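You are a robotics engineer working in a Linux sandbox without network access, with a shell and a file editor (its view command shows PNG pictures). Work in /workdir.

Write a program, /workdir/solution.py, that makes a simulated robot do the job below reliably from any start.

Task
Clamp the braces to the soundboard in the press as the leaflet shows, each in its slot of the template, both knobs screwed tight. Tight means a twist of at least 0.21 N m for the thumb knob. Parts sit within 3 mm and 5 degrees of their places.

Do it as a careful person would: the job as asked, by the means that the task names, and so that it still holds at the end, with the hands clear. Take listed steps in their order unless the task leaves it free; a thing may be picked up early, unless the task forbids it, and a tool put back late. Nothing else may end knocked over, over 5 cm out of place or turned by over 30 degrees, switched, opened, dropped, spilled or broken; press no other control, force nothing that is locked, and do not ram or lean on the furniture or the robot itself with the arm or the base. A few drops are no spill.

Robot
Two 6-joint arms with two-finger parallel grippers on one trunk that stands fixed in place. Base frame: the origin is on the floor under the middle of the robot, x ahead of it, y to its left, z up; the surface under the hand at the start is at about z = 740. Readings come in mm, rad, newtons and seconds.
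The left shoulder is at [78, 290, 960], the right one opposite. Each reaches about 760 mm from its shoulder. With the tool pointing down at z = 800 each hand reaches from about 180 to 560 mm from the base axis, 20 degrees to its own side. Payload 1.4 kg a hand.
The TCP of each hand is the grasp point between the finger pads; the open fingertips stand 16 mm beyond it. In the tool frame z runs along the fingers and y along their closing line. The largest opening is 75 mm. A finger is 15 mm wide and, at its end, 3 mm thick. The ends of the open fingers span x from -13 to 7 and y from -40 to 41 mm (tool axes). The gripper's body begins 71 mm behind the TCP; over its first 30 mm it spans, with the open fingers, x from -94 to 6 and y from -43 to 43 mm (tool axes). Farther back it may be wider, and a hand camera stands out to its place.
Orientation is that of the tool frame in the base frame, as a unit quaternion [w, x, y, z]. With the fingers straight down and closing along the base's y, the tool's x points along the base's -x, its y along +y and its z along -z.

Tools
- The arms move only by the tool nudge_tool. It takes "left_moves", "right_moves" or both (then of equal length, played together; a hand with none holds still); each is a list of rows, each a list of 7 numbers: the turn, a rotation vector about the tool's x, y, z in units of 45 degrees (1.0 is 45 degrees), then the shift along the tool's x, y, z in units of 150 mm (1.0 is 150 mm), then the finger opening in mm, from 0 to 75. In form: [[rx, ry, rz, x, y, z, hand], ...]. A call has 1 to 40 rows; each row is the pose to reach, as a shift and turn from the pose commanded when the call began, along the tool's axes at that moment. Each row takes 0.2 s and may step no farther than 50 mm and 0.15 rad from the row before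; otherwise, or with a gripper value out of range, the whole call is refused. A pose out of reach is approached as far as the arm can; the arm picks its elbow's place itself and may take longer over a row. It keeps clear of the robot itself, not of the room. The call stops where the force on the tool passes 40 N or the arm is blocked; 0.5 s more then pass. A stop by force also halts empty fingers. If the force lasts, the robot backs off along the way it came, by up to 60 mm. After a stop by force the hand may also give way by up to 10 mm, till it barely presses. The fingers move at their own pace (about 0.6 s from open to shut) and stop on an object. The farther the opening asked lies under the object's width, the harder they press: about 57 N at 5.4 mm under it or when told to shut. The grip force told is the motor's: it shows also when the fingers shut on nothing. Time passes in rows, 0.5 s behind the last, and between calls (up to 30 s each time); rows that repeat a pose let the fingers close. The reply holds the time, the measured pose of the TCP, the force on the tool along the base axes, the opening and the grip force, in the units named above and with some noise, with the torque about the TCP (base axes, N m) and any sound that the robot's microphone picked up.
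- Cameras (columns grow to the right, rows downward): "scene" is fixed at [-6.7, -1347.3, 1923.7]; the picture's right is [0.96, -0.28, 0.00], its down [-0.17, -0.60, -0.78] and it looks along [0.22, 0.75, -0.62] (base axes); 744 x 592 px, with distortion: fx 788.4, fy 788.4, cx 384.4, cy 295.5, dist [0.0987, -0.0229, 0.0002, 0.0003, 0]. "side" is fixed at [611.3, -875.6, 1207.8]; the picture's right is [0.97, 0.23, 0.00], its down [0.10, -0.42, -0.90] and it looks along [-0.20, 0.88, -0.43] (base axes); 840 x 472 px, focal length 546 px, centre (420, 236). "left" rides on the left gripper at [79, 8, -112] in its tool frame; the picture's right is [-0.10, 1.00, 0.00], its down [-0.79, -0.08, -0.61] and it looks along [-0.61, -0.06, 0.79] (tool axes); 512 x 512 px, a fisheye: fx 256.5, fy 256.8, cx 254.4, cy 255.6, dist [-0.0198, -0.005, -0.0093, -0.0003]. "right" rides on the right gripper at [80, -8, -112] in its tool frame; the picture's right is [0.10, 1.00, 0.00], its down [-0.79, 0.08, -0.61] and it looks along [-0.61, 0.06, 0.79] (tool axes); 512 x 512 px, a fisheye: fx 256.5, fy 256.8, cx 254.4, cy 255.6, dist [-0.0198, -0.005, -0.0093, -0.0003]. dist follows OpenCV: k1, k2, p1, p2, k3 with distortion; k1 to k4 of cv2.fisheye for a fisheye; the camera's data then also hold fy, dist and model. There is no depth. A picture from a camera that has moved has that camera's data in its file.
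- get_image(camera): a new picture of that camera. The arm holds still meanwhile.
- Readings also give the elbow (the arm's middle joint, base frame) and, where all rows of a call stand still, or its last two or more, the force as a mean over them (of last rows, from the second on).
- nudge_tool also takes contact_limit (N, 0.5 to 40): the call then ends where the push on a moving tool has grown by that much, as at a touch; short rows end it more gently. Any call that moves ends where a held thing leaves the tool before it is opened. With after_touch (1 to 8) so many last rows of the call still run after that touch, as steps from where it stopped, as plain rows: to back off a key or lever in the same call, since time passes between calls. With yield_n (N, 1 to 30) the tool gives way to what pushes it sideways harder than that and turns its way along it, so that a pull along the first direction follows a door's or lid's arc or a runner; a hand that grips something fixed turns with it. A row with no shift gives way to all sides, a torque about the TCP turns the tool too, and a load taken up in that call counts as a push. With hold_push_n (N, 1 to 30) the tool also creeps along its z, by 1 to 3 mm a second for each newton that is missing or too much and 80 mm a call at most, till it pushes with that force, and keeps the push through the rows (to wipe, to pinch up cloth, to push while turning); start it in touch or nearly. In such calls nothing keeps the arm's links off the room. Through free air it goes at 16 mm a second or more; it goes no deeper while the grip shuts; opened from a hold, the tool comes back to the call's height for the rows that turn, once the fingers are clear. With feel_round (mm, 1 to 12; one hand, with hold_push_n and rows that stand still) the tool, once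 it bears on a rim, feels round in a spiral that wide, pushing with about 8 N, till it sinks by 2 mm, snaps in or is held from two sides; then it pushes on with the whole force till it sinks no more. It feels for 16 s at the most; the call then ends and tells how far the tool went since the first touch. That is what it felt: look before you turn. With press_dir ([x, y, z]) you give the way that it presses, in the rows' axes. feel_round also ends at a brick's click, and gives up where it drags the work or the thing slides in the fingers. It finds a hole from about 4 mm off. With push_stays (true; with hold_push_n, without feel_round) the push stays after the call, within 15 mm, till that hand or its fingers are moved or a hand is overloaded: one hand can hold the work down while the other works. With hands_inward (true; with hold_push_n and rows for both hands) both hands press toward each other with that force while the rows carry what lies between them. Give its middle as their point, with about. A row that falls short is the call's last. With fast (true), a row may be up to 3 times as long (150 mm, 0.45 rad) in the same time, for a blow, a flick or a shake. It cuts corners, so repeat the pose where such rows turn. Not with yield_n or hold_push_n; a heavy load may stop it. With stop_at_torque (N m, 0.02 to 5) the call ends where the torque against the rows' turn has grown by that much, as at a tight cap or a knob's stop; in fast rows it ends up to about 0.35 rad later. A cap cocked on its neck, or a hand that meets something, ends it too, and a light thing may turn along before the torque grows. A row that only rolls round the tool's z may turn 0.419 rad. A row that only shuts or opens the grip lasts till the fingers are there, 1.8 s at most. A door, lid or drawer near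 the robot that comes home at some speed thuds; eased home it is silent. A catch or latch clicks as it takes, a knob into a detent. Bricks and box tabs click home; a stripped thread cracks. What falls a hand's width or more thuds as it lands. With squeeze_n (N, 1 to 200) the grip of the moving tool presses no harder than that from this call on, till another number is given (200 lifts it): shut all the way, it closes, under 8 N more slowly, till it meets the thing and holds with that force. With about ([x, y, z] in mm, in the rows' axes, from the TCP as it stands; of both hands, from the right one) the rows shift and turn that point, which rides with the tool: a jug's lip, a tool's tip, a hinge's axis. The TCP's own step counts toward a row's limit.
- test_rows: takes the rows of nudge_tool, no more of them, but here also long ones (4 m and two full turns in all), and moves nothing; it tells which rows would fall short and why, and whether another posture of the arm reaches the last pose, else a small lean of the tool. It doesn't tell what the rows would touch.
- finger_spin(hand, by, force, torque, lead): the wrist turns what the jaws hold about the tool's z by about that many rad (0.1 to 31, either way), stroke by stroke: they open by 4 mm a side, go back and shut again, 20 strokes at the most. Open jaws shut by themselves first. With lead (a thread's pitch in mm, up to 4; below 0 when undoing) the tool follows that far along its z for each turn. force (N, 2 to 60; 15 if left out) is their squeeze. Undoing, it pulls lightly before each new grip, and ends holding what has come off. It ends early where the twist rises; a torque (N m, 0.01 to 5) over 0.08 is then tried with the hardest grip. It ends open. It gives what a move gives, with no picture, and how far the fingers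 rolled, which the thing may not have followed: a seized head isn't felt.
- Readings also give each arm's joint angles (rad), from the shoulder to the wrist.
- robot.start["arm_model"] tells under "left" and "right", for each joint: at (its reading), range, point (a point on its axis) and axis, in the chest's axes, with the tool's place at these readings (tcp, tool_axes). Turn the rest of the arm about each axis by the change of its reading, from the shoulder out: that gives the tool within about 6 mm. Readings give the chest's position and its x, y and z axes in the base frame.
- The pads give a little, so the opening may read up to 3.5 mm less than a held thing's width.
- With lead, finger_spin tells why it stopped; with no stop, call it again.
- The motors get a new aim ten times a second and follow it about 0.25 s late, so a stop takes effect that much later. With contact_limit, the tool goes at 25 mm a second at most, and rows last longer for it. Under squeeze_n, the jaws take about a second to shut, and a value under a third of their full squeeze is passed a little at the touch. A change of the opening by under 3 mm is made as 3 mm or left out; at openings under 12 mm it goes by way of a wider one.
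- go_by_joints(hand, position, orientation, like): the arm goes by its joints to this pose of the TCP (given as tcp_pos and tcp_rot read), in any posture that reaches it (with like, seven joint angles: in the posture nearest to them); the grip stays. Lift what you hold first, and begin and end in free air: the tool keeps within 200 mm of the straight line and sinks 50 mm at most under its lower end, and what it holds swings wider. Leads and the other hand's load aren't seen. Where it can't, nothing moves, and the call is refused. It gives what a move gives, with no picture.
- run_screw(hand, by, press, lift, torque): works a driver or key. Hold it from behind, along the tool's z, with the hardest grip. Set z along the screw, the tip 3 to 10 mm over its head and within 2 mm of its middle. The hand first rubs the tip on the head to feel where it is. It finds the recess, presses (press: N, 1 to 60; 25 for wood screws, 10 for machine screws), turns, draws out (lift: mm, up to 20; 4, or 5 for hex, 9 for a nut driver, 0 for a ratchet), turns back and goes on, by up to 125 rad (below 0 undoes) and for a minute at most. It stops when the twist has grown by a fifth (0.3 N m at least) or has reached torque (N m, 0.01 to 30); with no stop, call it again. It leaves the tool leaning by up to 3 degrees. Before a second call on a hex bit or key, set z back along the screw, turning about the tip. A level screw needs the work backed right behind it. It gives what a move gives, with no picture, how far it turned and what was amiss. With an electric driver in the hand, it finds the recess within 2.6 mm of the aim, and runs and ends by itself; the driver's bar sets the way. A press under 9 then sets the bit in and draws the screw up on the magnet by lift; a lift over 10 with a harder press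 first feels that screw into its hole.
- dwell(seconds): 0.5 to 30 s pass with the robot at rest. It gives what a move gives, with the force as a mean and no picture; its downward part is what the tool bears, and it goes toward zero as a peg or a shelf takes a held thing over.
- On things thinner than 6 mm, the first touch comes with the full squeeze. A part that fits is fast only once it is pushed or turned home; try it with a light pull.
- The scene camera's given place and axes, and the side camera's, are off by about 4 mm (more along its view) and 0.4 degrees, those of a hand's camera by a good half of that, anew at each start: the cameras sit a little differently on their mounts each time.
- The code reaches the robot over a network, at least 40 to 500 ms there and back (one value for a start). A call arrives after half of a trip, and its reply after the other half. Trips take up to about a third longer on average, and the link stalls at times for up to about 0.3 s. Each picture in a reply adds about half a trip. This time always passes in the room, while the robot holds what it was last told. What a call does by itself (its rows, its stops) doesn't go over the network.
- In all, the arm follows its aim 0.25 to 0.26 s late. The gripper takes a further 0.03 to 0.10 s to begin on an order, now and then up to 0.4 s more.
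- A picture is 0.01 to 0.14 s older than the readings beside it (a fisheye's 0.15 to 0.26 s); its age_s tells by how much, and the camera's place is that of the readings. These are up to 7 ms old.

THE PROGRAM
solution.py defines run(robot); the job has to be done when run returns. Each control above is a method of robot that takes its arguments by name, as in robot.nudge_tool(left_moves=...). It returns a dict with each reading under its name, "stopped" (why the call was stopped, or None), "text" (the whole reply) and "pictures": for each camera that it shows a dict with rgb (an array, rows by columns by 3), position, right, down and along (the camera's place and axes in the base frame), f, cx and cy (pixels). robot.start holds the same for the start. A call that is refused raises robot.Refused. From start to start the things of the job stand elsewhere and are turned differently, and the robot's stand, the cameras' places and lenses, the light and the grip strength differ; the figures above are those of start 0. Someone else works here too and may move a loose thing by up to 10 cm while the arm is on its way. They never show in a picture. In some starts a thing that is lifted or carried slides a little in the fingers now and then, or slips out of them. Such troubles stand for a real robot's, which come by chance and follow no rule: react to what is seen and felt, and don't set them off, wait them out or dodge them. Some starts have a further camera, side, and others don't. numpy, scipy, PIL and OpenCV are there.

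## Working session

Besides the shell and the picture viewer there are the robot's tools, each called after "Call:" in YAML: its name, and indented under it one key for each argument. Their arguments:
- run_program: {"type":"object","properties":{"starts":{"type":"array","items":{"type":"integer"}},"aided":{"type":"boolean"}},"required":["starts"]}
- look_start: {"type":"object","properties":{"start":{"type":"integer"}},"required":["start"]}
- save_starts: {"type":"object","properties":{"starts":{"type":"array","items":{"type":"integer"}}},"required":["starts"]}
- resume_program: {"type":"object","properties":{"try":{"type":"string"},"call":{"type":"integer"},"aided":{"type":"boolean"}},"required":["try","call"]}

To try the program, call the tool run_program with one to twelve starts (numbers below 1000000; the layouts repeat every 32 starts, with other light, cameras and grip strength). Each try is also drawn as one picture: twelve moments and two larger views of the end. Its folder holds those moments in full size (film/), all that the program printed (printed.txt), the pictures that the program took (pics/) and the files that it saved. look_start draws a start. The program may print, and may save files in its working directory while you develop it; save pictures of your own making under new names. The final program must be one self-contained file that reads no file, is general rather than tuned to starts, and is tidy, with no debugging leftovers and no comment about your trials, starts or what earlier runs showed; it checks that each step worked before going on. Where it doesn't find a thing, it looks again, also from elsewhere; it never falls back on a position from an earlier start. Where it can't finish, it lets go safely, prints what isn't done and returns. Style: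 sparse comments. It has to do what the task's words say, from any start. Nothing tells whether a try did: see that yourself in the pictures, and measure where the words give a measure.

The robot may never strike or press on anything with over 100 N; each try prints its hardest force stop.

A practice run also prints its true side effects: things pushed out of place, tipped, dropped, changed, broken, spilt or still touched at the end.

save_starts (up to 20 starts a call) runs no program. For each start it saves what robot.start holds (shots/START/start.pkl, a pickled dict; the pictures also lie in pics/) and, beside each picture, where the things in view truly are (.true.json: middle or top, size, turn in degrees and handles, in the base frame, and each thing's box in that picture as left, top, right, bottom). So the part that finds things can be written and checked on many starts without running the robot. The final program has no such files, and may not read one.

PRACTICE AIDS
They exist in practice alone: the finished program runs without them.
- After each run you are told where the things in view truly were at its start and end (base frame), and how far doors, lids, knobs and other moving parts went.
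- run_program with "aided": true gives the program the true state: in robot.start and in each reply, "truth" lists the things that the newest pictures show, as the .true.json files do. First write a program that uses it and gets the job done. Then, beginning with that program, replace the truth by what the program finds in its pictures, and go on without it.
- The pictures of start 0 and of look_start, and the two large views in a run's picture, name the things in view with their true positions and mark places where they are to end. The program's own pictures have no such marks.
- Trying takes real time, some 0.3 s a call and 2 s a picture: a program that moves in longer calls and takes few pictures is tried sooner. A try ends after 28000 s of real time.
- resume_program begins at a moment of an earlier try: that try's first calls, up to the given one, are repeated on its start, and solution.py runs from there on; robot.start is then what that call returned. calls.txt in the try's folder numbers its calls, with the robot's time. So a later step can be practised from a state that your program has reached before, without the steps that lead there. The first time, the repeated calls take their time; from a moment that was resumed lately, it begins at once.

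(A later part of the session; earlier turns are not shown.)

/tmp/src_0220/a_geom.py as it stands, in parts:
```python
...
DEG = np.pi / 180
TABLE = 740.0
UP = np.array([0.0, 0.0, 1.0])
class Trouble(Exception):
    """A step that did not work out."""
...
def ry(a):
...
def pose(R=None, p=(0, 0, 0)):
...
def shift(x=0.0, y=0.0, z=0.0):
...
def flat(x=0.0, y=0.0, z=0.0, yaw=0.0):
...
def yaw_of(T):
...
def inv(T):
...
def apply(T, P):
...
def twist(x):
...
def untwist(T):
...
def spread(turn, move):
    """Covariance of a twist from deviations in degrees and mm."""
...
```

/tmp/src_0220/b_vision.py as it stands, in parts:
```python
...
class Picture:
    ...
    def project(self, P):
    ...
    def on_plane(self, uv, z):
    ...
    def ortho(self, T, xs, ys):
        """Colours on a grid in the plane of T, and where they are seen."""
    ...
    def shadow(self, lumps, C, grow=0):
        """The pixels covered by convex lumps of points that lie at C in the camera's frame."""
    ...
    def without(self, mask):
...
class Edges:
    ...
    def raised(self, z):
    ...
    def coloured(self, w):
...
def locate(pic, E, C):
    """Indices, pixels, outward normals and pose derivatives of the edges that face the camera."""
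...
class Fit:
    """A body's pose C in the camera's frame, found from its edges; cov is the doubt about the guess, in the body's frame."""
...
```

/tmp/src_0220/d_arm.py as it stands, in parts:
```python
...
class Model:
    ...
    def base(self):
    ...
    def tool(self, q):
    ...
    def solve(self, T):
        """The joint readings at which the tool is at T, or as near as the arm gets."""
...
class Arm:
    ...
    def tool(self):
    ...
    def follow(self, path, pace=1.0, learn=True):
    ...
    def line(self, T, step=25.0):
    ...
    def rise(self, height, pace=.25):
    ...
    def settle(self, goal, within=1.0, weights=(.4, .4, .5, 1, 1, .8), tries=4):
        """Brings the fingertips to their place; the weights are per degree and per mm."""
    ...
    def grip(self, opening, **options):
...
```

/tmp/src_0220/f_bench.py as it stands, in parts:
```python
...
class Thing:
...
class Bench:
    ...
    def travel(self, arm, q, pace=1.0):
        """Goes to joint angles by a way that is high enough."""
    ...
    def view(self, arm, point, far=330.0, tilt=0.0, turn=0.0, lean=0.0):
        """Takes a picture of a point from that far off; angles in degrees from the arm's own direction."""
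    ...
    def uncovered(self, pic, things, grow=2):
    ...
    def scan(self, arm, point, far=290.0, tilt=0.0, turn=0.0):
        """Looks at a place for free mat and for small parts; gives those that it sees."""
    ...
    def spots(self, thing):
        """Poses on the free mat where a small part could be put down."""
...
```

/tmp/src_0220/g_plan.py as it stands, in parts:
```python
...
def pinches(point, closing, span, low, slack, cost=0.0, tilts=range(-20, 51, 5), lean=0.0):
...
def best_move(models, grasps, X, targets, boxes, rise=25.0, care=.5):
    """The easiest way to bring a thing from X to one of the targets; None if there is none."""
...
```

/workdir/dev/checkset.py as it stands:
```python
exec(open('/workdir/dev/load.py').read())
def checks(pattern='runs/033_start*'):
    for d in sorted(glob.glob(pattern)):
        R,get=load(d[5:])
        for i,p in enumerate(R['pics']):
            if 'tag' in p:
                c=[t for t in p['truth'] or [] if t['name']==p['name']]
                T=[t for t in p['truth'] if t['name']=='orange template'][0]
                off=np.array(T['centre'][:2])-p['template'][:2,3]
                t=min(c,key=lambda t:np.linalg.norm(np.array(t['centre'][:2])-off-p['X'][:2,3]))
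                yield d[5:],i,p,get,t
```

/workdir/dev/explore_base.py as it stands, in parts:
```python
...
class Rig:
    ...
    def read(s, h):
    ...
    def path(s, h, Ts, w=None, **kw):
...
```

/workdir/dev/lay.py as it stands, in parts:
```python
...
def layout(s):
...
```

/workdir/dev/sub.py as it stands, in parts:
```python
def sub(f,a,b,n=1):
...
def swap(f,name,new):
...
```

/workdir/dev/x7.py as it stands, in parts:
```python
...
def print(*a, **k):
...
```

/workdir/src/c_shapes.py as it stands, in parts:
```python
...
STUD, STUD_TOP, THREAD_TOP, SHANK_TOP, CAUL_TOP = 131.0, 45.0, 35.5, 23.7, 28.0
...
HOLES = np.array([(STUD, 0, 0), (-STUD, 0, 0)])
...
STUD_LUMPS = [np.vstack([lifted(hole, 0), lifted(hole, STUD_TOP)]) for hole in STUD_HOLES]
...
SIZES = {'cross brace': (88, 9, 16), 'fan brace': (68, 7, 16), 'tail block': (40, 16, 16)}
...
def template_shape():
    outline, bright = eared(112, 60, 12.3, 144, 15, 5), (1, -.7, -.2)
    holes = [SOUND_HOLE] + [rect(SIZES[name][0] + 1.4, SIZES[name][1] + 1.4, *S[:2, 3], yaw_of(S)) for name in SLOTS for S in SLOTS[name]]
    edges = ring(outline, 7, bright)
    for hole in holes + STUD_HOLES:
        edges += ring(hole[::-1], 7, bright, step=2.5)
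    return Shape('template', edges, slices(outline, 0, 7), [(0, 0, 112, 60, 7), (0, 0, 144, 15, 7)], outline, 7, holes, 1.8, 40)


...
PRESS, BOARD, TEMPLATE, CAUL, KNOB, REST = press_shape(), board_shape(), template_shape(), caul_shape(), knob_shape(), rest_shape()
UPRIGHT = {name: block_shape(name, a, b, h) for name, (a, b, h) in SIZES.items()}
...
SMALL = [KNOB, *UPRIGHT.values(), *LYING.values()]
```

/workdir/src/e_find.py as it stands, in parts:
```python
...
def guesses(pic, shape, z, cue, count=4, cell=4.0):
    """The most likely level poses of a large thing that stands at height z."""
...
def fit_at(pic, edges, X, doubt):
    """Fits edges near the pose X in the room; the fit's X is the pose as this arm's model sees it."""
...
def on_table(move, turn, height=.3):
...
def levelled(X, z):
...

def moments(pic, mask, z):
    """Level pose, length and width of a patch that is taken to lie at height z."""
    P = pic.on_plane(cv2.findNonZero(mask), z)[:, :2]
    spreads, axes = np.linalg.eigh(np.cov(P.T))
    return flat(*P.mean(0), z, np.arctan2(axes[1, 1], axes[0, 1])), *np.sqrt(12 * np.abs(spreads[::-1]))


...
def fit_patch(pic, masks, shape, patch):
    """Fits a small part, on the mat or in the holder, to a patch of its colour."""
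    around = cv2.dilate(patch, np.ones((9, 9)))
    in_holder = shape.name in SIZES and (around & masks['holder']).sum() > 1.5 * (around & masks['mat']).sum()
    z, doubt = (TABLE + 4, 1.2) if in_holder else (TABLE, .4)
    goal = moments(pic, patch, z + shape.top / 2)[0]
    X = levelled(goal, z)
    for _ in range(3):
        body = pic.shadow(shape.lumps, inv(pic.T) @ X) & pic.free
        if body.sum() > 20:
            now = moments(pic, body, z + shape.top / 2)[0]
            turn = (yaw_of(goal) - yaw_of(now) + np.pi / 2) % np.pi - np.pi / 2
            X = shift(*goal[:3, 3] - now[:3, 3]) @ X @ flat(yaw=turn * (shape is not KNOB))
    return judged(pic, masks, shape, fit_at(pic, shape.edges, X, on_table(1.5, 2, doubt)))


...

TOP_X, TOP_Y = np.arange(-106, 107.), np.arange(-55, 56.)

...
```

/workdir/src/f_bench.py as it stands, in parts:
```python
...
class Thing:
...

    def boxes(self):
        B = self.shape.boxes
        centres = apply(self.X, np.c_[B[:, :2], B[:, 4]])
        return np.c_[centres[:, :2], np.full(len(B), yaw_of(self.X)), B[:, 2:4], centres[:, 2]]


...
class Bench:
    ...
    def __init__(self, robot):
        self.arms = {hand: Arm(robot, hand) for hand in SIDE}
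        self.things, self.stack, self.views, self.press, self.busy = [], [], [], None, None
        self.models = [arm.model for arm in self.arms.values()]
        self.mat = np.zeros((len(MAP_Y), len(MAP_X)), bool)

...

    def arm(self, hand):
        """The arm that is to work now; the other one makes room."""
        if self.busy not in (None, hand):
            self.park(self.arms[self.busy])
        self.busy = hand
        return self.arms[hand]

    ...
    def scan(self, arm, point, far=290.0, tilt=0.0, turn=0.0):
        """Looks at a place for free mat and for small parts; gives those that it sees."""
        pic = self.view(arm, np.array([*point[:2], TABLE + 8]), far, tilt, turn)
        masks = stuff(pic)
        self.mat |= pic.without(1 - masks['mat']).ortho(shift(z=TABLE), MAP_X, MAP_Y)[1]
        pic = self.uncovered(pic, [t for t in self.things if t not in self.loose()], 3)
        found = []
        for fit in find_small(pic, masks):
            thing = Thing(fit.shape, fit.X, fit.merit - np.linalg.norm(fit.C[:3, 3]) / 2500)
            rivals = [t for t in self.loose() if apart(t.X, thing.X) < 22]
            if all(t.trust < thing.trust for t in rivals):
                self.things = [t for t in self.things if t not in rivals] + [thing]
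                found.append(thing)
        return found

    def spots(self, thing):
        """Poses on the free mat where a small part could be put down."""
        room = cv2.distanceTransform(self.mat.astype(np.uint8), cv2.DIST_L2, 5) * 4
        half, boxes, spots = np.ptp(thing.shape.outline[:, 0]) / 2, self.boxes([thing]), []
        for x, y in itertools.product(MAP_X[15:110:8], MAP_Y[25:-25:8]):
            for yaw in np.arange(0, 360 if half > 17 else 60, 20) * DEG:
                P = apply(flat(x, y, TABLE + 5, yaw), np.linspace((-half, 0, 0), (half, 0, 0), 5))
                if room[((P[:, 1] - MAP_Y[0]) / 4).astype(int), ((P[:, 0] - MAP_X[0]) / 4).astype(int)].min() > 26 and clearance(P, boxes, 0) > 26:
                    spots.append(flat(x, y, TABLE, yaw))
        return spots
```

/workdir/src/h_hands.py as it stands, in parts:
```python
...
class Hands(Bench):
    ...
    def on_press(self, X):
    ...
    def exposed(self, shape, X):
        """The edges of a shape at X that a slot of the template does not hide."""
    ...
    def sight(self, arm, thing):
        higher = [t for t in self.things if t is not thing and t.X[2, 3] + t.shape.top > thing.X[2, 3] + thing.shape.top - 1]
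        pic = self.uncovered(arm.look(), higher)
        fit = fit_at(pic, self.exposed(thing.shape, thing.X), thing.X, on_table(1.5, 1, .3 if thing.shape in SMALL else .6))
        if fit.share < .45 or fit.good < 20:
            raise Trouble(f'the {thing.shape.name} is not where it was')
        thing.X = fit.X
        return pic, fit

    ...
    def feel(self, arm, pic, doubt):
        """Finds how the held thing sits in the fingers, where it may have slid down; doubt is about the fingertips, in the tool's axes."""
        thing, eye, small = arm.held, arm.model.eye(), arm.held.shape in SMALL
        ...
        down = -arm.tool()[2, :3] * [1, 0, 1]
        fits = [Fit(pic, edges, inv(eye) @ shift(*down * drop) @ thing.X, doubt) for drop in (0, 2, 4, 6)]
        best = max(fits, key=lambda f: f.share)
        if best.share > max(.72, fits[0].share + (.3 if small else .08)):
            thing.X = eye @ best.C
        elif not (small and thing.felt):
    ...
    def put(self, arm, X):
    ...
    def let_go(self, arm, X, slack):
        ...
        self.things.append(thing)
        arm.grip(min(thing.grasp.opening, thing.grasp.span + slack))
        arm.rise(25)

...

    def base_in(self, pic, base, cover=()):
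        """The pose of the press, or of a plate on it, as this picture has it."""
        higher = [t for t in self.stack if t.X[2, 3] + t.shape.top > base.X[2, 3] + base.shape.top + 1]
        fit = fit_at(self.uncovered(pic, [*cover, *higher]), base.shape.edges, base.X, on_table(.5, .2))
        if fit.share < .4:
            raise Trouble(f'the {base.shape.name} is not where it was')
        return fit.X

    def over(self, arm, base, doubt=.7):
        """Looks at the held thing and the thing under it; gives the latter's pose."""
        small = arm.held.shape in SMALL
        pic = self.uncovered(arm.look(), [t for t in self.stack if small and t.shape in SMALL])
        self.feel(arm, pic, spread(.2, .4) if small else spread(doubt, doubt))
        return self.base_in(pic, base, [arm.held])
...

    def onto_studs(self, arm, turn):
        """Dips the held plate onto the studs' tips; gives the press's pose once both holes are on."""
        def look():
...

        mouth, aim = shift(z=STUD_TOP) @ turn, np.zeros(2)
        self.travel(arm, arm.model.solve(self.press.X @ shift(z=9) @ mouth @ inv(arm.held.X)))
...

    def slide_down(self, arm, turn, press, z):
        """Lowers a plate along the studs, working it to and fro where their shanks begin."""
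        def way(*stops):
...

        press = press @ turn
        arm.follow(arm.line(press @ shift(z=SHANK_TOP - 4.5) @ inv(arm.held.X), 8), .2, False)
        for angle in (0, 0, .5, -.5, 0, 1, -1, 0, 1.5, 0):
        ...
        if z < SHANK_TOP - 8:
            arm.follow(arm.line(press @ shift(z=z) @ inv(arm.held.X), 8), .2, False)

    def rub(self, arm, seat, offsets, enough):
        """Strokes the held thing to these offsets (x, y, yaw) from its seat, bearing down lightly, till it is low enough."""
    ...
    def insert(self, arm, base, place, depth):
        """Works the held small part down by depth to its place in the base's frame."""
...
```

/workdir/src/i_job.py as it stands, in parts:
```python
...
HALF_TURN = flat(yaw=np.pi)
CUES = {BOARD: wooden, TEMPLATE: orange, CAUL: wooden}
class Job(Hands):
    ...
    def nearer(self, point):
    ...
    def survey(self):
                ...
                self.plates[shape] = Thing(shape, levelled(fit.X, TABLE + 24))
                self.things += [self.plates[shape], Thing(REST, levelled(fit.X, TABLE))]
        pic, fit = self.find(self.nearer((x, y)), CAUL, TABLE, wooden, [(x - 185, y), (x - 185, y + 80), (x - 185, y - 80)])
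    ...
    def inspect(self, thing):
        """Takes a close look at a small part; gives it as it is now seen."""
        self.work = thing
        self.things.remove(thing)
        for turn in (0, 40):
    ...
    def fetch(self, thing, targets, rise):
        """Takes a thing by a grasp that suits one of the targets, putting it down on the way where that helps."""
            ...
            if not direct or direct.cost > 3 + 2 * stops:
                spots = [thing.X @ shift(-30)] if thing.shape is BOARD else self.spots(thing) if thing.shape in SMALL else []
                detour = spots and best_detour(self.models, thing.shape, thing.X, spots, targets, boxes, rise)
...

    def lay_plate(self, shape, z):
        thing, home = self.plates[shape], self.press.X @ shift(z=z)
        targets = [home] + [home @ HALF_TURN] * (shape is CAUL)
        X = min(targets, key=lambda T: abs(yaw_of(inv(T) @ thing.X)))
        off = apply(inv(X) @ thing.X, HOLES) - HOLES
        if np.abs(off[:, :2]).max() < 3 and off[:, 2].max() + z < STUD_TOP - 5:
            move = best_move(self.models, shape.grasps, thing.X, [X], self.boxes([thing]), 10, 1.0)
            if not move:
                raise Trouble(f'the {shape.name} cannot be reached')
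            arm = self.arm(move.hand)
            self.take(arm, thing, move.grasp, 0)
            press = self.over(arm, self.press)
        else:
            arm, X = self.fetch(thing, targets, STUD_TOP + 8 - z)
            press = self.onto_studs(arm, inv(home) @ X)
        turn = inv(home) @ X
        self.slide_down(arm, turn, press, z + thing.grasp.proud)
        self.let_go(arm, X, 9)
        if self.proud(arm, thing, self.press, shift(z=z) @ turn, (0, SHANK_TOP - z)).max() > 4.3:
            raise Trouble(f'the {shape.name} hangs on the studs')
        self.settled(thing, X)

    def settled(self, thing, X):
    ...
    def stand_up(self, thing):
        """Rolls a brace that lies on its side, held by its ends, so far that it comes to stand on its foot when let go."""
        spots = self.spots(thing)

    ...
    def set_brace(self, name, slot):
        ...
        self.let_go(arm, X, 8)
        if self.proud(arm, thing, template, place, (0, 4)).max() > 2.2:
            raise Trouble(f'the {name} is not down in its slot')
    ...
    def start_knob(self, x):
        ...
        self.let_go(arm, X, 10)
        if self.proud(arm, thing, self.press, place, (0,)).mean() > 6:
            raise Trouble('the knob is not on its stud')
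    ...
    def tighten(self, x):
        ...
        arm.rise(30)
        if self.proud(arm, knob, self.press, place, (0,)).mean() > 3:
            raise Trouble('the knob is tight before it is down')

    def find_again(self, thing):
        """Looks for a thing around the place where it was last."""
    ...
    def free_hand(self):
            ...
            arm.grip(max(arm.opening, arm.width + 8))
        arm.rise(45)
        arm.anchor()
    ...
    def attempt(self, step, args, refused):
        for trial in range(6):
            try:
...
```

```bash
cd /workdir && cat > /tmp/s.py <<'E'
exec(open('/workdir/dev/checkset.py').read())
ims=[];L={}
for k,(run,i,p,get,t) in enumerate(checks()):
    pic=get(i); T=p['template']; shape=UPRIGHT[p['name']]
    def cover(pic,items,grow=2):
        for s,X in items: pic=pic.without(pic.shadow(s.lumps,inv(pic.T)@X,grow))
        return pic
    others=[(UPRIGHT[n],X) for n,X in p['stack'] if n in UPRIGHT]
    fit=fit_at(cover(pic,others+[(shape,p['X'])]),TEMPLATE.edges,T,on_table(.5,.2))
    pic.T=T@inv(fit.X)@pic.T
    pic=cover(pic,others)
    ok=t['centre'][2]==774 and t['tilt']==0
    E=shape.edges[shape.edges.P[:,2]>8].coloured((0,0,0)); half=shape.ends[0,0]
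    f=Fit(pic,E,inv(pic.T)@p['X'],spread(np.array([1,.6/half/DEG,.4]),np.array([.5,.5,.6])))
    o=apply(inv(p['X'])@pic.T@f.C,shape.ends+UP*16)-shape.ends-UP*16
    L.setdefault((ok,k%2),[]).append(f"{p['name'][0]} s{f.share:.2f} h{o[:,2].max():.1f} l{np.abs(o[:,:2]).max():.1f}")
for k in sorted(L): print(k,' | '.join(L[k]))
E
python3 /tmp/s.py; grep -h "^\[.*proud \(sound\|templ\|caul\|knob\)" runs/031_start*/log.txt | cut -c1-130 | awk '{$1="";$2="";$3="";print}' | sort | cut -c1-90 | head -70
```

```text
(False, 0) c s0.53 h0.0 l0.3 | c s0.18 h0.2 l0.2 | f s0.06 h-0.1 l0.2 | f s0.48 h0.3 l0.2 | c s0.45 h-0.0 l0.2 | c s0.44 h0.2 l0.5 | f s0.17 h0.2 l0.2 | c s0.20 h0.1 l0.5 | f s0.22 h0.1 l0.2 | f s0.30 h0.0 l0.8 | c s0.59 h0.6 l0.7 | c s0.33 h-0.2 l0.3 | c s0.39 h0.3 l0.4 | f s0.30 h0.4 l0.5 | t s0.44 h1.0 l0.9
(False, 1) c s0.56 h0.3 l0.3 | c s0.24 h0.2 l0.2 | f s0.19 h0.1 l0.1 | f s0.48 h0.3 l0.3 | c s0.62 h0.3 l0.5 | c s0.48 h0.7 l0.7 | f s0.36 h0.2 l0.5 | c s0.59 h-0.6 l1.1 | f s0.48 h0.2 l0.1 | f s0.43 h0.7 l0.5 | c s0.73 h0.7 l0.5 | c s0.53 h-0.1 l0.3 | c s0.47 h0.7 l0.6 | f s0.35 h0.7 l0.5 | t s0.27 h0.5 l0.3
(True, 0) c s0.92 h-0.1 l0.6 | c s0.91 h0.1 l0.4 | c s0.94 h0.4 l0.5 | f s0.93 h-0.1 l0.1 | f s0.93 h0.3 l0.5 | f s0.93 h-0.1 l0.2 | c s0.91 h0.7 l0.7 | c s0.91 h-0.1 l0.4 | c s0.94 h0.4 l0.5 | c s0.94 h0.2 l0.9 | f s0.98 h0.2 l0.4 | f s0.98 h0.1 l0.5 | f s0.91 h0.7 l0.4 | t s0.94 h-0.2 l0.7 | c s0.94 h0.2 l0.5 | c s0.91 h-0.1 l0.4 | c s0.91 h0.1 l0.4 | f s0.96 h0.3 l0.5 | f s0.93 h-0.4 l0.5 | f s0.89 h0.6 l0.6 | t s0.97 h0.6 l0.6
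(True, 1) c s1.00 h-0.1 l0.4 | c s0.92 h0.1 l0.4 | c s0.94 h0.3 l0.4 | f s0.95 h0.1 l0.1 | f s0.93 h0.3 l0.3 | f s0.83 h-0.2 l0.5 | c s0.95 h0.4 l0.5 | c s0.95 h-0.0 l0.4 | c s0.91 h0.1 l0.4 | c s0.94 h-0.0 l0.9 | f s0.93 h0.1 l0.4 | f s0.82 h-0.1 l0.5 | f s0.76 h0.3 l0.4 | t s0.60 h-0.0 l0.1 | c s0.92 h0.1 l0.5 | c s0.92 h-0.4 l0.2 | c s0.92 h0.1 l0.3 | f s0.91 h0.4 l0.4 | f s0.93 h-0.3 l0.4 | f s0.93 h0.6 l0.5 | t s0.91 h0.5 l0.4
   proud caul [1.09 1.61] [0.92, 0.76, 0.76, 0.4, 0.44] [([585, -10, 799], -90, 0)]
   proud caul [1.2 1.5] [0.97, 0.92, 0.79, 0.72, 0.75] [([486, 90, 799], -90, 0)]
   proud caul [1.24 0.78] [0.96, 0.83, 0.79, 0.76, 0.74] [([485, -60, 799], -90, 0)]
   proud caul [1.27 1.24] [0.97, 0.71, 0.7, 0.59, 0.39] [([536, -11, 799], -90, 0)]
   proud caul [1.27 1.3 ] [0.99, 0.82, 0.74, 0.81, 0.7] [([485, 40, 799], -90, 0)]
   proud caul [1.45 1.46] [0.99, 0.89, 0.82, 0.89, 0.36] [([536, -60, 799], -90, 0)]
   proud caul [6.22 6.09] [0.92, 0.48, 0.5, 0.47, 0.56] [([533, -111, 804], 90, 7)]
   proud caul [6.29 5.56] [0.93, 0.41, 0.43, 0.54, 0.56] [([534, -110, 804], 90, 6)]
   proud caul [6.34 6.42] [0.91, 0.33, 0.41, 0.36, 0.47] [([533, -110, 804], 90, 6)]
   proud caul [8.69 7.73] [0.93, 0.57, 0.51, 0.58, 0.89] [([536, -110, 806], 90, 1)]
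   proud caul [9.32 7.27] [0.93, 0.54, 0.54, 0.49, 0.9] [([535, -109, 806], 90, 1)]
   proud knob [ 0.01 -0.04] [0.98, 1.0] [([485, -91, 801], 112, 0), ([485, 171, 801], 20, 
   proud knob [ 0.03 -0.07] [0.96, 1.0] [([535, -141, 801], -81, 0), ([535, 121, 801], -10
   proud knob [ 0.16 -0.1 ] [0.93, 0.97] [([485, 221, 808], 178, 0)]
   proud knob [ 0.21 -0.11] [0.84, 0.84] [([584, -141, 801], -88, 0), ([584, 121, 801], 6,
   proud knob [ 0.34 -0.16] [0.95, 0.71] [([585, -141, 808], -64, 0), ([584, 121, 801], 6,
   proud knob [ 0.42 -0.08] [0.99, 0.91] [([535, 71, 801], 111, 0), ([535, -191, 801], -12
   proud knob [-0.01 0.14] [0.89, 0.97] [([585, 121, 808], 24, 0)]
   proud knob [-0.02 -0.17] [0.93, 0.92] [([485, -91, 808], 130, 0), ([485, 171, 808], 41,
   proud knob [-0.02 -0.19] [0.97, 0.96] [([485, 71, 808], -9, 0)]
   proud knob [-0.02 0.43] [0.85, 0.74] [([535, 71, 801], 110, 0), ([535, -191, 801], -12,
   proud knob [-0.06 -0.15] [0.93, 1.0] [([484, 71, 801], -29, 0), ([485, -191, 801], -24,
   proud knob [-0.09 0.99] [0.95, 0.73] [([535, -141, 801], -81, 0), ([535, 121, 801], -10
   proud knob [-0.14 0.43] [0.8, 0.74] [([584, -141, 801], -88, 0), ([584, 121, 801], 2, 0
   proud knob [-0.21 0.03] [0.94, 0.98] [([535, 121, 808], 8, 0)]
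   proud knob [-0.27 0.95] [0.92, 0.73] [([485, -91, 808], 130, 0), ([485, 171, 801], 20, 
   proud knob [-0.28 0.72] [0.91, 0.84] [([484, 71, 801], -29, 0), ([485, -191, 801], -24,
   proud knob [-0.3 0.99] [0.93, 0.79] [([485, -91, 801], 112, 0), ([485, 171, 801], 16, 0
   proud knob [-0.4 0.22] [0.98, 0.97] [([484, 71, 801], -29, 0), ([485, -191, 808], -4, 0
   proud knob [-0.4 0.95] [0.96, 0.75] [([535, -141, 808], -67, 0), ([535, 121, 801], -10,
   proud knob [-0.68 0.06] [0.76, 0.85] [([485, 71, 808], -9, 0), ([485, -191, 808], -4, 0
   proud knob [-0.73 0.81] [0.7, 0.93] [([535, -141, 808], -67, 0), ([535, 121, 808], 8, 0
   proud knob [0.01 0.33] [0.91, 0.81] [([535, 71, 801], 111, 0), ([535, -191, 808], 8, 0)
   proud knob [0.2 0.2] [0.97, 0.98] [([535, 71, 808], 128, 0)]
   proud knob [0.3 0.03] [0.96, 0.94] [([585, -141, 808], -64, 0), ([585, 121, 808], 24, 0
   proud knob [0.36 0.12] [0.97, 1.0] [([535, 71, 808], 128, 0), ([535, -191, 808], 8, 0)]
   proud knob [0.79 0.8 ] [0.98, 0.91] [([485, 171, 808], 41, 0)]
   proud soundboard [ 0.12 -0.36] [0.87, 0.84, 0.32, 0.16, 0.22] [([585, -10, 765], -90, 0
   proud soundboard [ 0.25 -0.04] [0.96, 0.99, 0.39, 0.21, 0.14] [([486, 40, 765], -90, 0)
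   proud soundboard [-0.08 0.11] [0.88, 0.81, 0.27, 0.23, 0.2] [([535, 39, 765], -90, 0)]
   proud soundboard [-0.13 0.1 ] [0.85, 0.94, 0.33, 0.35, 0.28] [([535, -111, 765], -90, 0
   proud soundboard [-0.21 0.72] [0.85, 0.62, 0.31, 0.19, 0.35] [([635, 40, 765], -90, 0)]
   proud soundboard [0.06 0.27] [0.86, 0.91, 0.34, 0.26, 0.19] [([484, -11, 765], -90, 0)]
   proud soundboard [0.18 0.03] [0.87, 0.93, 0.41, 0.19, 0.22] [([585, 40, 765], -90, 0)]
   proud soundboard [0.36 0.04] [0.96, 0.97, 0.34, 0.19, 0.16] [([485, 90, 765], -90, 0)]
   proud soundboard [0.36 0.05] [0.89, 0.86, 0.27, 0.32, 0.27] [([585, -11, 765], -90, 0)]
   proud soundboard [0.36 0.15] [0.92, 0.79, 0.34, 0.24, 0.27] [([485, -61, 765], -90, 0)]
   proud soundboard [0.43 0.24] [0.9, 0.84, 0.29, 0.18, 0.21] [([535, -10, 765], -90, 0)]
   proud soundboard [0.46 0.19] [0.87, 0.79, 0.35, 0.28, 0.32] [([535, -60, 765], -90, 0)]
   proud template [ 0.38 -0.05] [0.96, 0.91, 0.29, 0.28, 0.27] [([586, -10, 770], -90, 0)]
   proud template [-0.02 -0.25] [0.85, 0.84, 0.39, 0.3, 0.26] [([585, 40, 770], -90, 0)]
   proud template [0.02 0.34] [0.99, 0.98, 0.24, 0.27, 0.15] [([486, -10, 770], -90, 0)]
   proud template [0.06 0.3 ] [0.96, 0.97, 0.23, 0.28, 0.2] [([486, 90, 770], -90, 0)]
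   proud template [0.07 0.38] [0.97, 0.96, 0.24, 0.25, 0.19] [([486, 40, 770], -90, 0)]
   proud template [0.17 0.35] [0.99, 0.98, 0.26, 0.3, 0.2] [([535, 40, 770], -90, 0)]
   proud template [0.18 0.29] [0.98, 0.95, 0.21, 0.29, 0.25] [([536, -10, 770], -90, 0)]
   proud template [0.31 0.33] [0.99, 0.95, 0.19, 0.42, 0.15] [([486, -60, 770], -90, 0)]
   proud template [0.33 0.46] [0.98, 0.97, 0.27, 0.28, 0.21] [([536, -60, 770], -90, 0)]
   proud template [0.43 0.02] [0.98, 0.91, 0.24, 0.28, 0.29] [([586, -10, 770], -90, 0)]
   proud template [0.54 0.32] [0.97, 0.94, 0.19, 0.41, 0.11] [([536, -110, 770], -90, 0)]
```

```bash
cd /workdir && cp -r src /tmp/src_0240 && cat > /tmp/e.py <<'E'
exec(open('dev/sub.py').read())
s=open('src/e_find.py').read()
s=s[:s.index('TOP_X, TOP_Y')]+'''def stray(pic, X):
    """The level pose of a brace that covers the orange of the template at X; None if none does."""
    xs, ys, top = np.arange(-106, 107.), np.arange(-55, 56.), X @ shift(z=TEMPLATE.top)
    img, seen = pic.without(pic.shadow(STUD_LUMPS, inv(pic.T) @ X, 3)).ortho(top, xs, ys)
    holes = np.zeros(seen.shape, np.uint8)
    cv2.fillPoly(holes, [np.round((hole - (xs[0], ys[0])) * 8).astype(np.int32) for hole in TEMPLATE.holes], 1, shift=3)
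    bare = seen & (cv2.dilate(holes, np.ones((3, 3))) == 0)
    pale = np.log((img[..., 1] + img[..., 2] + 8) / (img[..., 0] + 8))
    odd = bare & ((pale > np.median(pale[bare]) + .2) | (img[..., 0] < .4 * np.median(img[bare, 0])))
    odd = cv2.morphologyEx(odd.astype(np.uint8), cv2.MORPH_OPEN, np.ones((2, 2)))
    labels = cv2.connectedComponents(cv2.dilate(odd, np.ones((13, 13))))[1] * odd
    if odd.sum() < 40:
        return None
    rows, columns = np.nonzero(labels == 1 + np.bincount(labels.ravel())[1:].argmax())
    uv = pic.project(apply(top, np.c_[xs[columns], ys[rows], 0 * rows]))
    return levelled(moments(pic, uv, top[2, 3] + 6)[0], top[2, 3])
'''
open('src/e_find.py','w').write(s)
sub('e_find.py','''def moments(pic, mask, z):
    """Level pose, length and width of a patch that is taken to lie at height z."""
    P = pic.on_plane(cv2.findNonZero(mask), z)[:, :2]''','''def moments(pic, pixels, z):
    """Level pose, length and width of a patch that is taken to lie at height z."""
    P = pic.on_plane(pixels, z)[:, :2]''')
sub('e_find.py','moments(pic, patch, ','moments(pic, cv2.findNonZero(patch), ',2)
sub('e_find.py','moments(pic, body, ','moments(pic, cv2.findNonZero(body), ')

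swap('h_hands.py','take','''
    def seize(self, arm, thing, grasp, wider=3.0):
        """Comes down on a thing and shuts the fingers; tells whether they hold it."""
        goal = thing.X @ grasp.A
        over = shift(z=thing.shape.top - grasp.low + 4) @ goal
        arm.opening = grasp.opening
        arm.follow(arm.line(over), .4)
        arm.settle(over, 1.0, (.4, .4, .5, 1, 1, .3))
        arm.follow(arm.line(goal), .25)
        arm.settle(goal, 1.1, tries=3)
        miss = untwist(inv(arm.tool()) @ goal @ shift(z=12)) - [0, 0, 0, 0, 0, 12]
        arm.grip(0, squeeze_n=thing.shape.squeeze)
        if not -4.5 < arm.width - grasp.span < wider:
            arm.grip(grasp.opening)
            return False
        self.forget(thing)
        arm.held, thing.grasp, thing.felt = thing, grasp, False
        thing.X = shift(z=12) @ twist(miss * [0, 1, 0, 1, 0, 1]) @ shift(z=-12) @ inv(grasp.G)
        return True

    def take(self, arm, thing, grasp, lift=55):
        small = thing.shape in SMALL
        arm.opening = min(75.0, grasp.opening + 25 * small)
        self.travel(arm, arm.model.solve(shift(z=30 + small * max(10, grasp.tilt)) @ thing.X @ grasp.A))
        self.sighting = self.sight(arm, thing)
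        if not self.seize(arm, thing, grasp):
            raise Trouble(f'the fingers missed the {thing.shape.name}')
        if lift:
            arm.rise(lift, .3)
        self.feel(arm, arm.look(), spread(np.array([.3, .3, .5]), .9) if small else spread(2, 1.5))
''')
sub('h_hands.py','''        fits = [Fit(pic, edges, inv(eye) @ shift(*down * drop) @ thing.X, doubt) for drop in (0, 2, 4, 6)]
        best = max(fits, key=lambda f: f.share)
        if best.share > max(.72, fits[0].share + (.3 if small else .08)):
''','''
        def slid(drop, swing=0):
            return Fit(pic, edges, inv(eye) @ pose(ry(swing * DEG), down * drop + 12 * UP) @ shift(z=-12) @ thing.X, doubt)

        fits = [slid(drop) for drop in (0, 2, 4, 6)]
        if not small and max(f.share for f in fits) < .8:
            fits += [slid(drop, swing) for swing in (5, -5, 10, -10, 15, -15) for drop in (0, 4)]
        best = max(fits, key=lambda f: f.share)
        if not small and best.share < .4:
            raise Trouble(f'the {thing.shape.name} is not seen in the fingers')
        if best.share > (max(.72, fits[0].share + .3) if small else fits[0].share + .08):
''')
sub('h_hands.py','''        arm.grip(min(thing.grasp.opening, thing.grasp.span + slack))
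        arm.rise(25)''','''        arm.grip(max(arm.width + 4, min(thing.grasp.opening, thing.grasp.span + slack)))
        arm.rise(40)''')
swap('h_hands.py','base_in','''
    def base_in(self, pic, base, cover=()):
        """The pose of the press, with the template if that is on it, or of the template alone, as this picture has it."""
        parts = []
        for layer in [base] + [t for t in self.stack if t.shape is TEMPLATE and t is not base]:
            edges = layer.shape.edges.raised(layer.X[2, 3] - base.X[2, 3])
            clear = self.uncovered(pic, [t for t in self.stack if t.top() > layer.top() + 1])
            parts.append(edges[locate(clear, edges, inv(pic.T) @ base.X)[0]])
        fit = fit_at(self.uncovered(pic, cover), sum(parts[1:], parts[0]), base.X, on_table(.5, .2))
        if fit.share < .4:
            raise Trouble(f'the {base.shape.name} is not where it was')
        return fit.X
''')
sub('h_hands.py','t.X[2, 3] + t.shape.top > thing.X[2, 3] + thing.shape.top - 1]','t.top() > thing.top() - 1]')
sub('f_bench.py','''    def boxes(self):
        B = self.shape.boxes''','''    def top(self):
        return self.X[2, 3] + self.shape.top

    def boxes(self):
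        B = self.shape.boxes''')
sub('f_bench.py','''    def arm(self, hand):''','''    def forget(self, *things):
        self.things = [t for t in self.things if t not in things]

    def arm(self, hand):''')
sub('f_bench.py','''                self.things = [t for t in self.things if t not in rivals] + [thing]
''','''                self.forget(*rivals)
                self.things.append(thing)
''')
swap('h_hands.py','proud','''
    def survey_stack(self, arm, base, point, far, tilt, lean=0.0, cover=()):
        """A picture of a point on the press, with the camera's place taken from the base that it shows."""
        arm.opening = 75.0
        pic = self.view(arm, point, far, tilt, 0, lean)
        pic.T = base.X @ inv(self.base_in(pic, base, cover)) @ pic.T
        return pic

    def proud(self, arm, thing, base, place, levels=(0,)):
        """Looks how far a thing that has been let go stands above its place; either end may have stuck at one of the levels."""
        seat, half, small, brace = base.X @ place, thing.shape.ends[0, 0], thing.shape in SMALL, thing.shape.name in SIZES
        edges = self.exposed(thing.shape, seat).coloured((0, 0, 0))
        doubt = spread(np.array([1, .7 / half / DEG, .4]), np.array([.5, .5, .6 if brace else 1.2]))
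        starts = [seat @ pose(ry((b - a) / 2 / half), (0, 0, (a + b) / 2)) for a, b in itertools.product(levels, repeat=2)]
        for tilt, lean in ((20, 0), (30, 12), (15, -12)):
            pic = self.survey_stack(arm, base, seat[:3, 3] + 7 * UP, 215 if small else 280, tilt, lean, [thing])
            pic = self.uncovered(pic, [t for t in self.stack if brace and t.shape in SMALL])
            fits = [Fit(pic, edges, inv(pic.T) @ X, doubt) for X in starts]
            fit = max(fits, key=lambda f: f.good * f.share * (1.2 if f is fits[0] else 1))
            if fit.share > (.78 if brace else .55):
                thing.X = pic.T @ fit.C
                return apply(inv(seat) @ thing.X, thing.shape.ends)[:, 2].max()
        raise Trouble(f'the {thing.shape.name} is not at its place')
''')
sub('h_hands.py','survey_stack','oversee',0)
sub('h_hands.py','''    def onto_studs(self, arm, turn):''','''    def onto_studs(self, arm, place):''')
sub('h_hands.py','''mouth, aim = shift(z=STUD_TOP) @ turn, np.zeros(2)''','''mouth, aim = levelled(place, STUD_TOP), np.zeros(2)''')
sub('h_hands.py','''    def slide_down(self, arm, turn, press, z):
        """Lowers a plate along the studs, working it to and fro where their shanks begin."""''','''    def slide_down(self, arm, place, press):
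        """Lowers a plate along the studs, working it to and fro where their shanks begin, and lets it go."""''')
sub('h_hands.py','''        press = press @ turn
        arm.follow''','''        turn, z = levelled(place, 0), place[2, 3] + arm.held.grasp.proud
        press = press @ turn
        arm.follow''')
sub('h_hands.py','''            arm.follow(arm.line(press @ shift(z=z) @ inv(arm.held.X), 8), .2, False)
''','''            arm.follow(arm.line(press @ shift(z=z) @ inv(arm.held.X), 8), .2, False)
        self.let_go(arm, self.press.X @ place, 9)
''')

swap('i_job.py','lay_plate','''
    def lay_plate(self, shape, z):
        thing = self.work = self.plates[shape]
        places = [shift(z=z)] + [shift(z=z) @ HALF_TURN] * (shape is CAUL)
        place = min(places, key=lambda T: abs(yaw_of(inv(self.press.X @ T) @ thing.X)))
        holes = apply(inv(self.press.X @ place) @ thing.X, HOLES) - HOLES
        arm = self.arms[self.busy]
        if np.abs(holes[:, :2]).max() > 8 or holes[:, 2].max() + z > STUD_TOP - 3:
            arm, X = self.fetch(thing, [self.press.X @ T for T in places], STUD_TOP + 8 - z)
            place = inv(self.press.X) @ X
            self.slide_down(arm, place, self.onto_studs(arm, place))
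        for _ in range(3):
            if self.proud(arm, thing, self.press, place, (0, SHANK_TOP - z)) < 4.3:
                return self.settled(thing, self.press.X @ place)
            move = best_move(self.models, shape.grasps, thing.X, [self.press.X @ place], self.boxes([thing]), 10, 1.0)
            if not move:
                break
            arm = self.arm(move.hand)
            self.take(arm, thing, move.grasp, 0)
            self.slide_down(arm, place, self.over(arm, self.press))
        raise Trouble(f'the {shape.name} hangs on the studs')
''')
sub('i_job.py','''        if self.proud(arm, thing, template, place, (0, 4)).max() > 2.2:''','''        if self.proud(arm, thing, template, place) > 2.2:''')
sub('i_job.py','self.proud(arm, thing, self.press, place, (0,)).mean() > 6','self.proud(arm, thing, self.press, place) > 6')
sub('i_job.py','self.proud(arm, knob, self.press, place, (0,)).mean() > 3','self.proud(arm, knob, self.press, place) > 3.5')
sub('i_job.py','''        self.work = thing
        self.things.remove(thing)''','''        self.work = thing
        self.forget(thing)''')
swap('i_job.py','find_again','''
    def clear_template(self, thing):
        """Takes a brace that lies astray on the template back to the mat."""
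        template, width = self.plates[TEMPLATE], SIZES[thing.shape.name][1]
        grasps = [g for slack in (14, 22) for g in pinches((0, 0), 90 * DEG, width, 1.5, slack, (22 - slack) / 4)]
        for tilt in (15, 30, 0):
            pic = self.oversee(self.nearer(template.X[:3, 3]), template, template.X[:3, 3], 250, tilt)
            X = stray(self.uncovered(pic, [t for t in self.stack if t.shape in SMALL], 3), template.X)
            move = X is not None and best_move(self.models, grasps, X, self.spots(thing), self.boxes())
            if move:
                arm, thing.X = self.arm(move.hand), X
                self.travel(arm, arm.model.solve(shift(z=45) @ X @ move.grasp.A))
                if self.seize(arm, thing, move.grasp, 14):
                    arm.rise(55, .3)
                    return self.put(arm, move.to)

    def find_plate(self, thing):
        """Looks for a plate around the place where it was last, and on the studs."""
        point, shape, loose = thing.X[:3, 3], thing.shape, spread(np.array([3, 3, 2]), np.array([4, 4, 8]))
        hung = [self.press.X @ shift(z=z) for z in (8, SHANK_TOP, STUD_TOP)]
        for step in ((0, 0), (-70, 0), (0, 90), (0, -90), (70, 0)):
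            pic = self.view(self.nearer(point), np.r_[point[:2] + step, TABLE + 24], 340, 10)
            starts = [thing.X, *hung] + [X for z in (TABLE, TABLE + 24) for X in guesses(pic, shape, z, CUES[shape], 3)]
            fit = max((fit_at(pic, shape.edges, X, loose) for X in starts), key=lambda f: f.good * f.share)
            if fit.share > .55 and fit.good > len(shape.edges.P) / 8:
                thing.X = fit.X
                return self.things.append(thing)
        raise Trouble(f'the {shape.name} is not to be seen')

    def find_again(self, thing):
        if thing.shape is KNOB and thing in self.things and self.on_press(thing.X):
            return
        self.forget(thing)
        if thing.shape not in SMALL:
            return self.find_plate(thing)
        if thing.shape is not KNOB and self.on_press(thing.X):
            self.clear_template(thing)
            self.forget(thing)
        self.scan(self.nearer(thing.X[:3, 3]), thing.X[:3, 3])
''')
sub('i_job.py','arm.rise(45)','arm.rise(55)')
sub('i_job.py','for trial in range(6):','for trial in range(10):')
sub('i_job.py','''spots = [thing.X @ shift(-30)] if thing.shape is BOARD else self.spots(thing) if thing.shape in SMALL else []''','''spots = self.spots(thing)''')
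sub('i_job.py','''                self.things += [self.plates[shape], Thing(REST, levelled(fit.X, TABLE))]''','''                self.rests[shape] = Thing(REST, levelled(fit.X, TABLE))
                self.things += [self.plates[shape], self.rests[shape]]''')
sub('f_bench.py','''self.things, self.stack, self.views, self.press, self.busy = [], [], [], None, None''','''self.things, self.stack, self.views, self.rests, self.press, self.busy = [], [], [], {}, None, None''')
sub('f_bench.py','''        """Poses on the free mat where a small part could be put down."""
''','''        """Poses where a thing could be put down: on its rest, or on the free mat."""
        if thing.shape in self.rests:
            return [self.rests[thing.shape].X @ flat(x, 0, REST.top, yaw * DEG) for x in (0, -30) for yaw in (0, 20, -20)]
''')
sub('c_shapes.py','outline, 7, holes, 1.8, 40)','outline, 7, holes, 1.8, 55)')
E
python3 /tmp/e.py && python3 - <<'E'
import sys; sys.path.insert(0,'/workdir')
exec(open('/workdir/dev/lay.py').read())
for s in range(32):
    L=layout(s); print(s,L['press'][:2,3],'B',L['board'][:2,3],round(yaw_of(L['board'])/DEG),'T',L['template'][:2,3],round(yaw_of(L['template'])/DEG),'C',L['caul'][:2,3],round(yaw_of(L['caul'])/DEG))
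E
```

```text
0 [485.  90.] B [378. 399.] 0 T [ 404. -168.] 0 C [306. 104.] -91
1 [585. -10.] B [483. 267.] 0 T [ 511. -255.] -1 C [383.   2.] -92
2 [485.  40.] B [343. 318.] -2 T [ 410. -219.] 0 C [319.  37.] -87
3 [ 535. -110.] B [548. 189.] 4 T [ 460. -369.] 0 C [ 352. -107.] -89
4 [585.  40.] B [567. 320.] 4 T [ 510. -219.] 0 C [390.  33.] -86
5 [535.  40.] B [540. 373.] -1 T [ 464. -202.] 0 C [358.  38.] -94
6 [535.  40.] B [438. 359.] 4 T [ 458. -205.] 0 C [364.  50.] -89
7 [485. -60.] B [410. 215.] 0 T [ 401. -320.] 0 C [311. -80.] -93
8 [585. -10.] B [503. 285.] 1 T [ 503. -283.] -1 C [387.  -3.] -91
9 [535.  40.] B [478. 330.] -4 T [ 460. -219.] 0 C [343.  25.] -88
10 [485.  90.] B [362. 376.] 1 T [ 444. -159.] 1 C [311.  97.] -89
11 [635.  40.] B [581. 317.] -1 T [ 558. -205.] -2 C [443.  46.] -92
12 [485. -60.] B [395. 212.] -1 T [ 410. -319.] 0 C [314. -55.] -93
13 [585. -10.] B [505. 266.] 2 T [ 510. -269.] 0 C [389. -31.] -90
14 [535.  40.] B [438. 317.] 2 T [ 467. -208.] -3 C [326.  41.] -90
15 [485. -10.] B [406. 269.] 1 T [ 335. -294.] 14 C [312. -23.] -89
16 [535. -10.] B [522. 282.] -6 T [ 440. -278.] -3 C [337.  -6.] -91
17 [585. -10.] B [485. 300.] -7 T [ 517. -271.] -4 C [401. -16.] -93
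18 [585.  40.] B [611. 343.] -3 T [ 542. -211.] -2 C [402.  48.] -82
19 [535. -60.] B [418. 219.] -1 T [ 449. -311.] -1 C [341. -57.] -92
20 [485. -10.] B [435. 298.] 11 T [ 514. -258.] 0 C [292. -16.] 79
21 [485. -10.] B [413. 305.] 0 T [ 410. -269.] 0 C [293. -13.] -92
22 [535.  40.] B [469. 363.] 3 T [ 469. -213.] 0 C [367.  46.] -88
23 [485.  40.] B [380. 308.] -2 T [ 419. -212.] 1 C [313.  28.] -89
24 [535. -60.] B [462. 227.] -7 T [ 450. -332.] 8 C [363. -71.] -93
25 [ 535. -110.] B [401. 191.] -10 T [ 460. -369.] 0 C [ 374. -119.] -91
26 [ 485. -110.] B [362. 170.] -5 T [ 410. -369.] 0 C [ 283. -126.] -89
27 [485.  40.] B [419. 333.] 2 T [ 437. -217.] -1 C [300.  27.] -93
28 [485. -60.] B [432. 231.] -2 T [ 410. -319.] 0 C [317. -80.] -91
29 [535.  90.] B [402. 378.] -3 T [ 458. -165.] -1 C [352.  99.] -93
30 [535. -10.] B [414. 291.] -2 T [ 477. -272.] 3 C [335. -12.] -91
31 [535.  90.] B [432. 383.] -8 T [ 460. -169.] 0 C [349.  81.] -89
```

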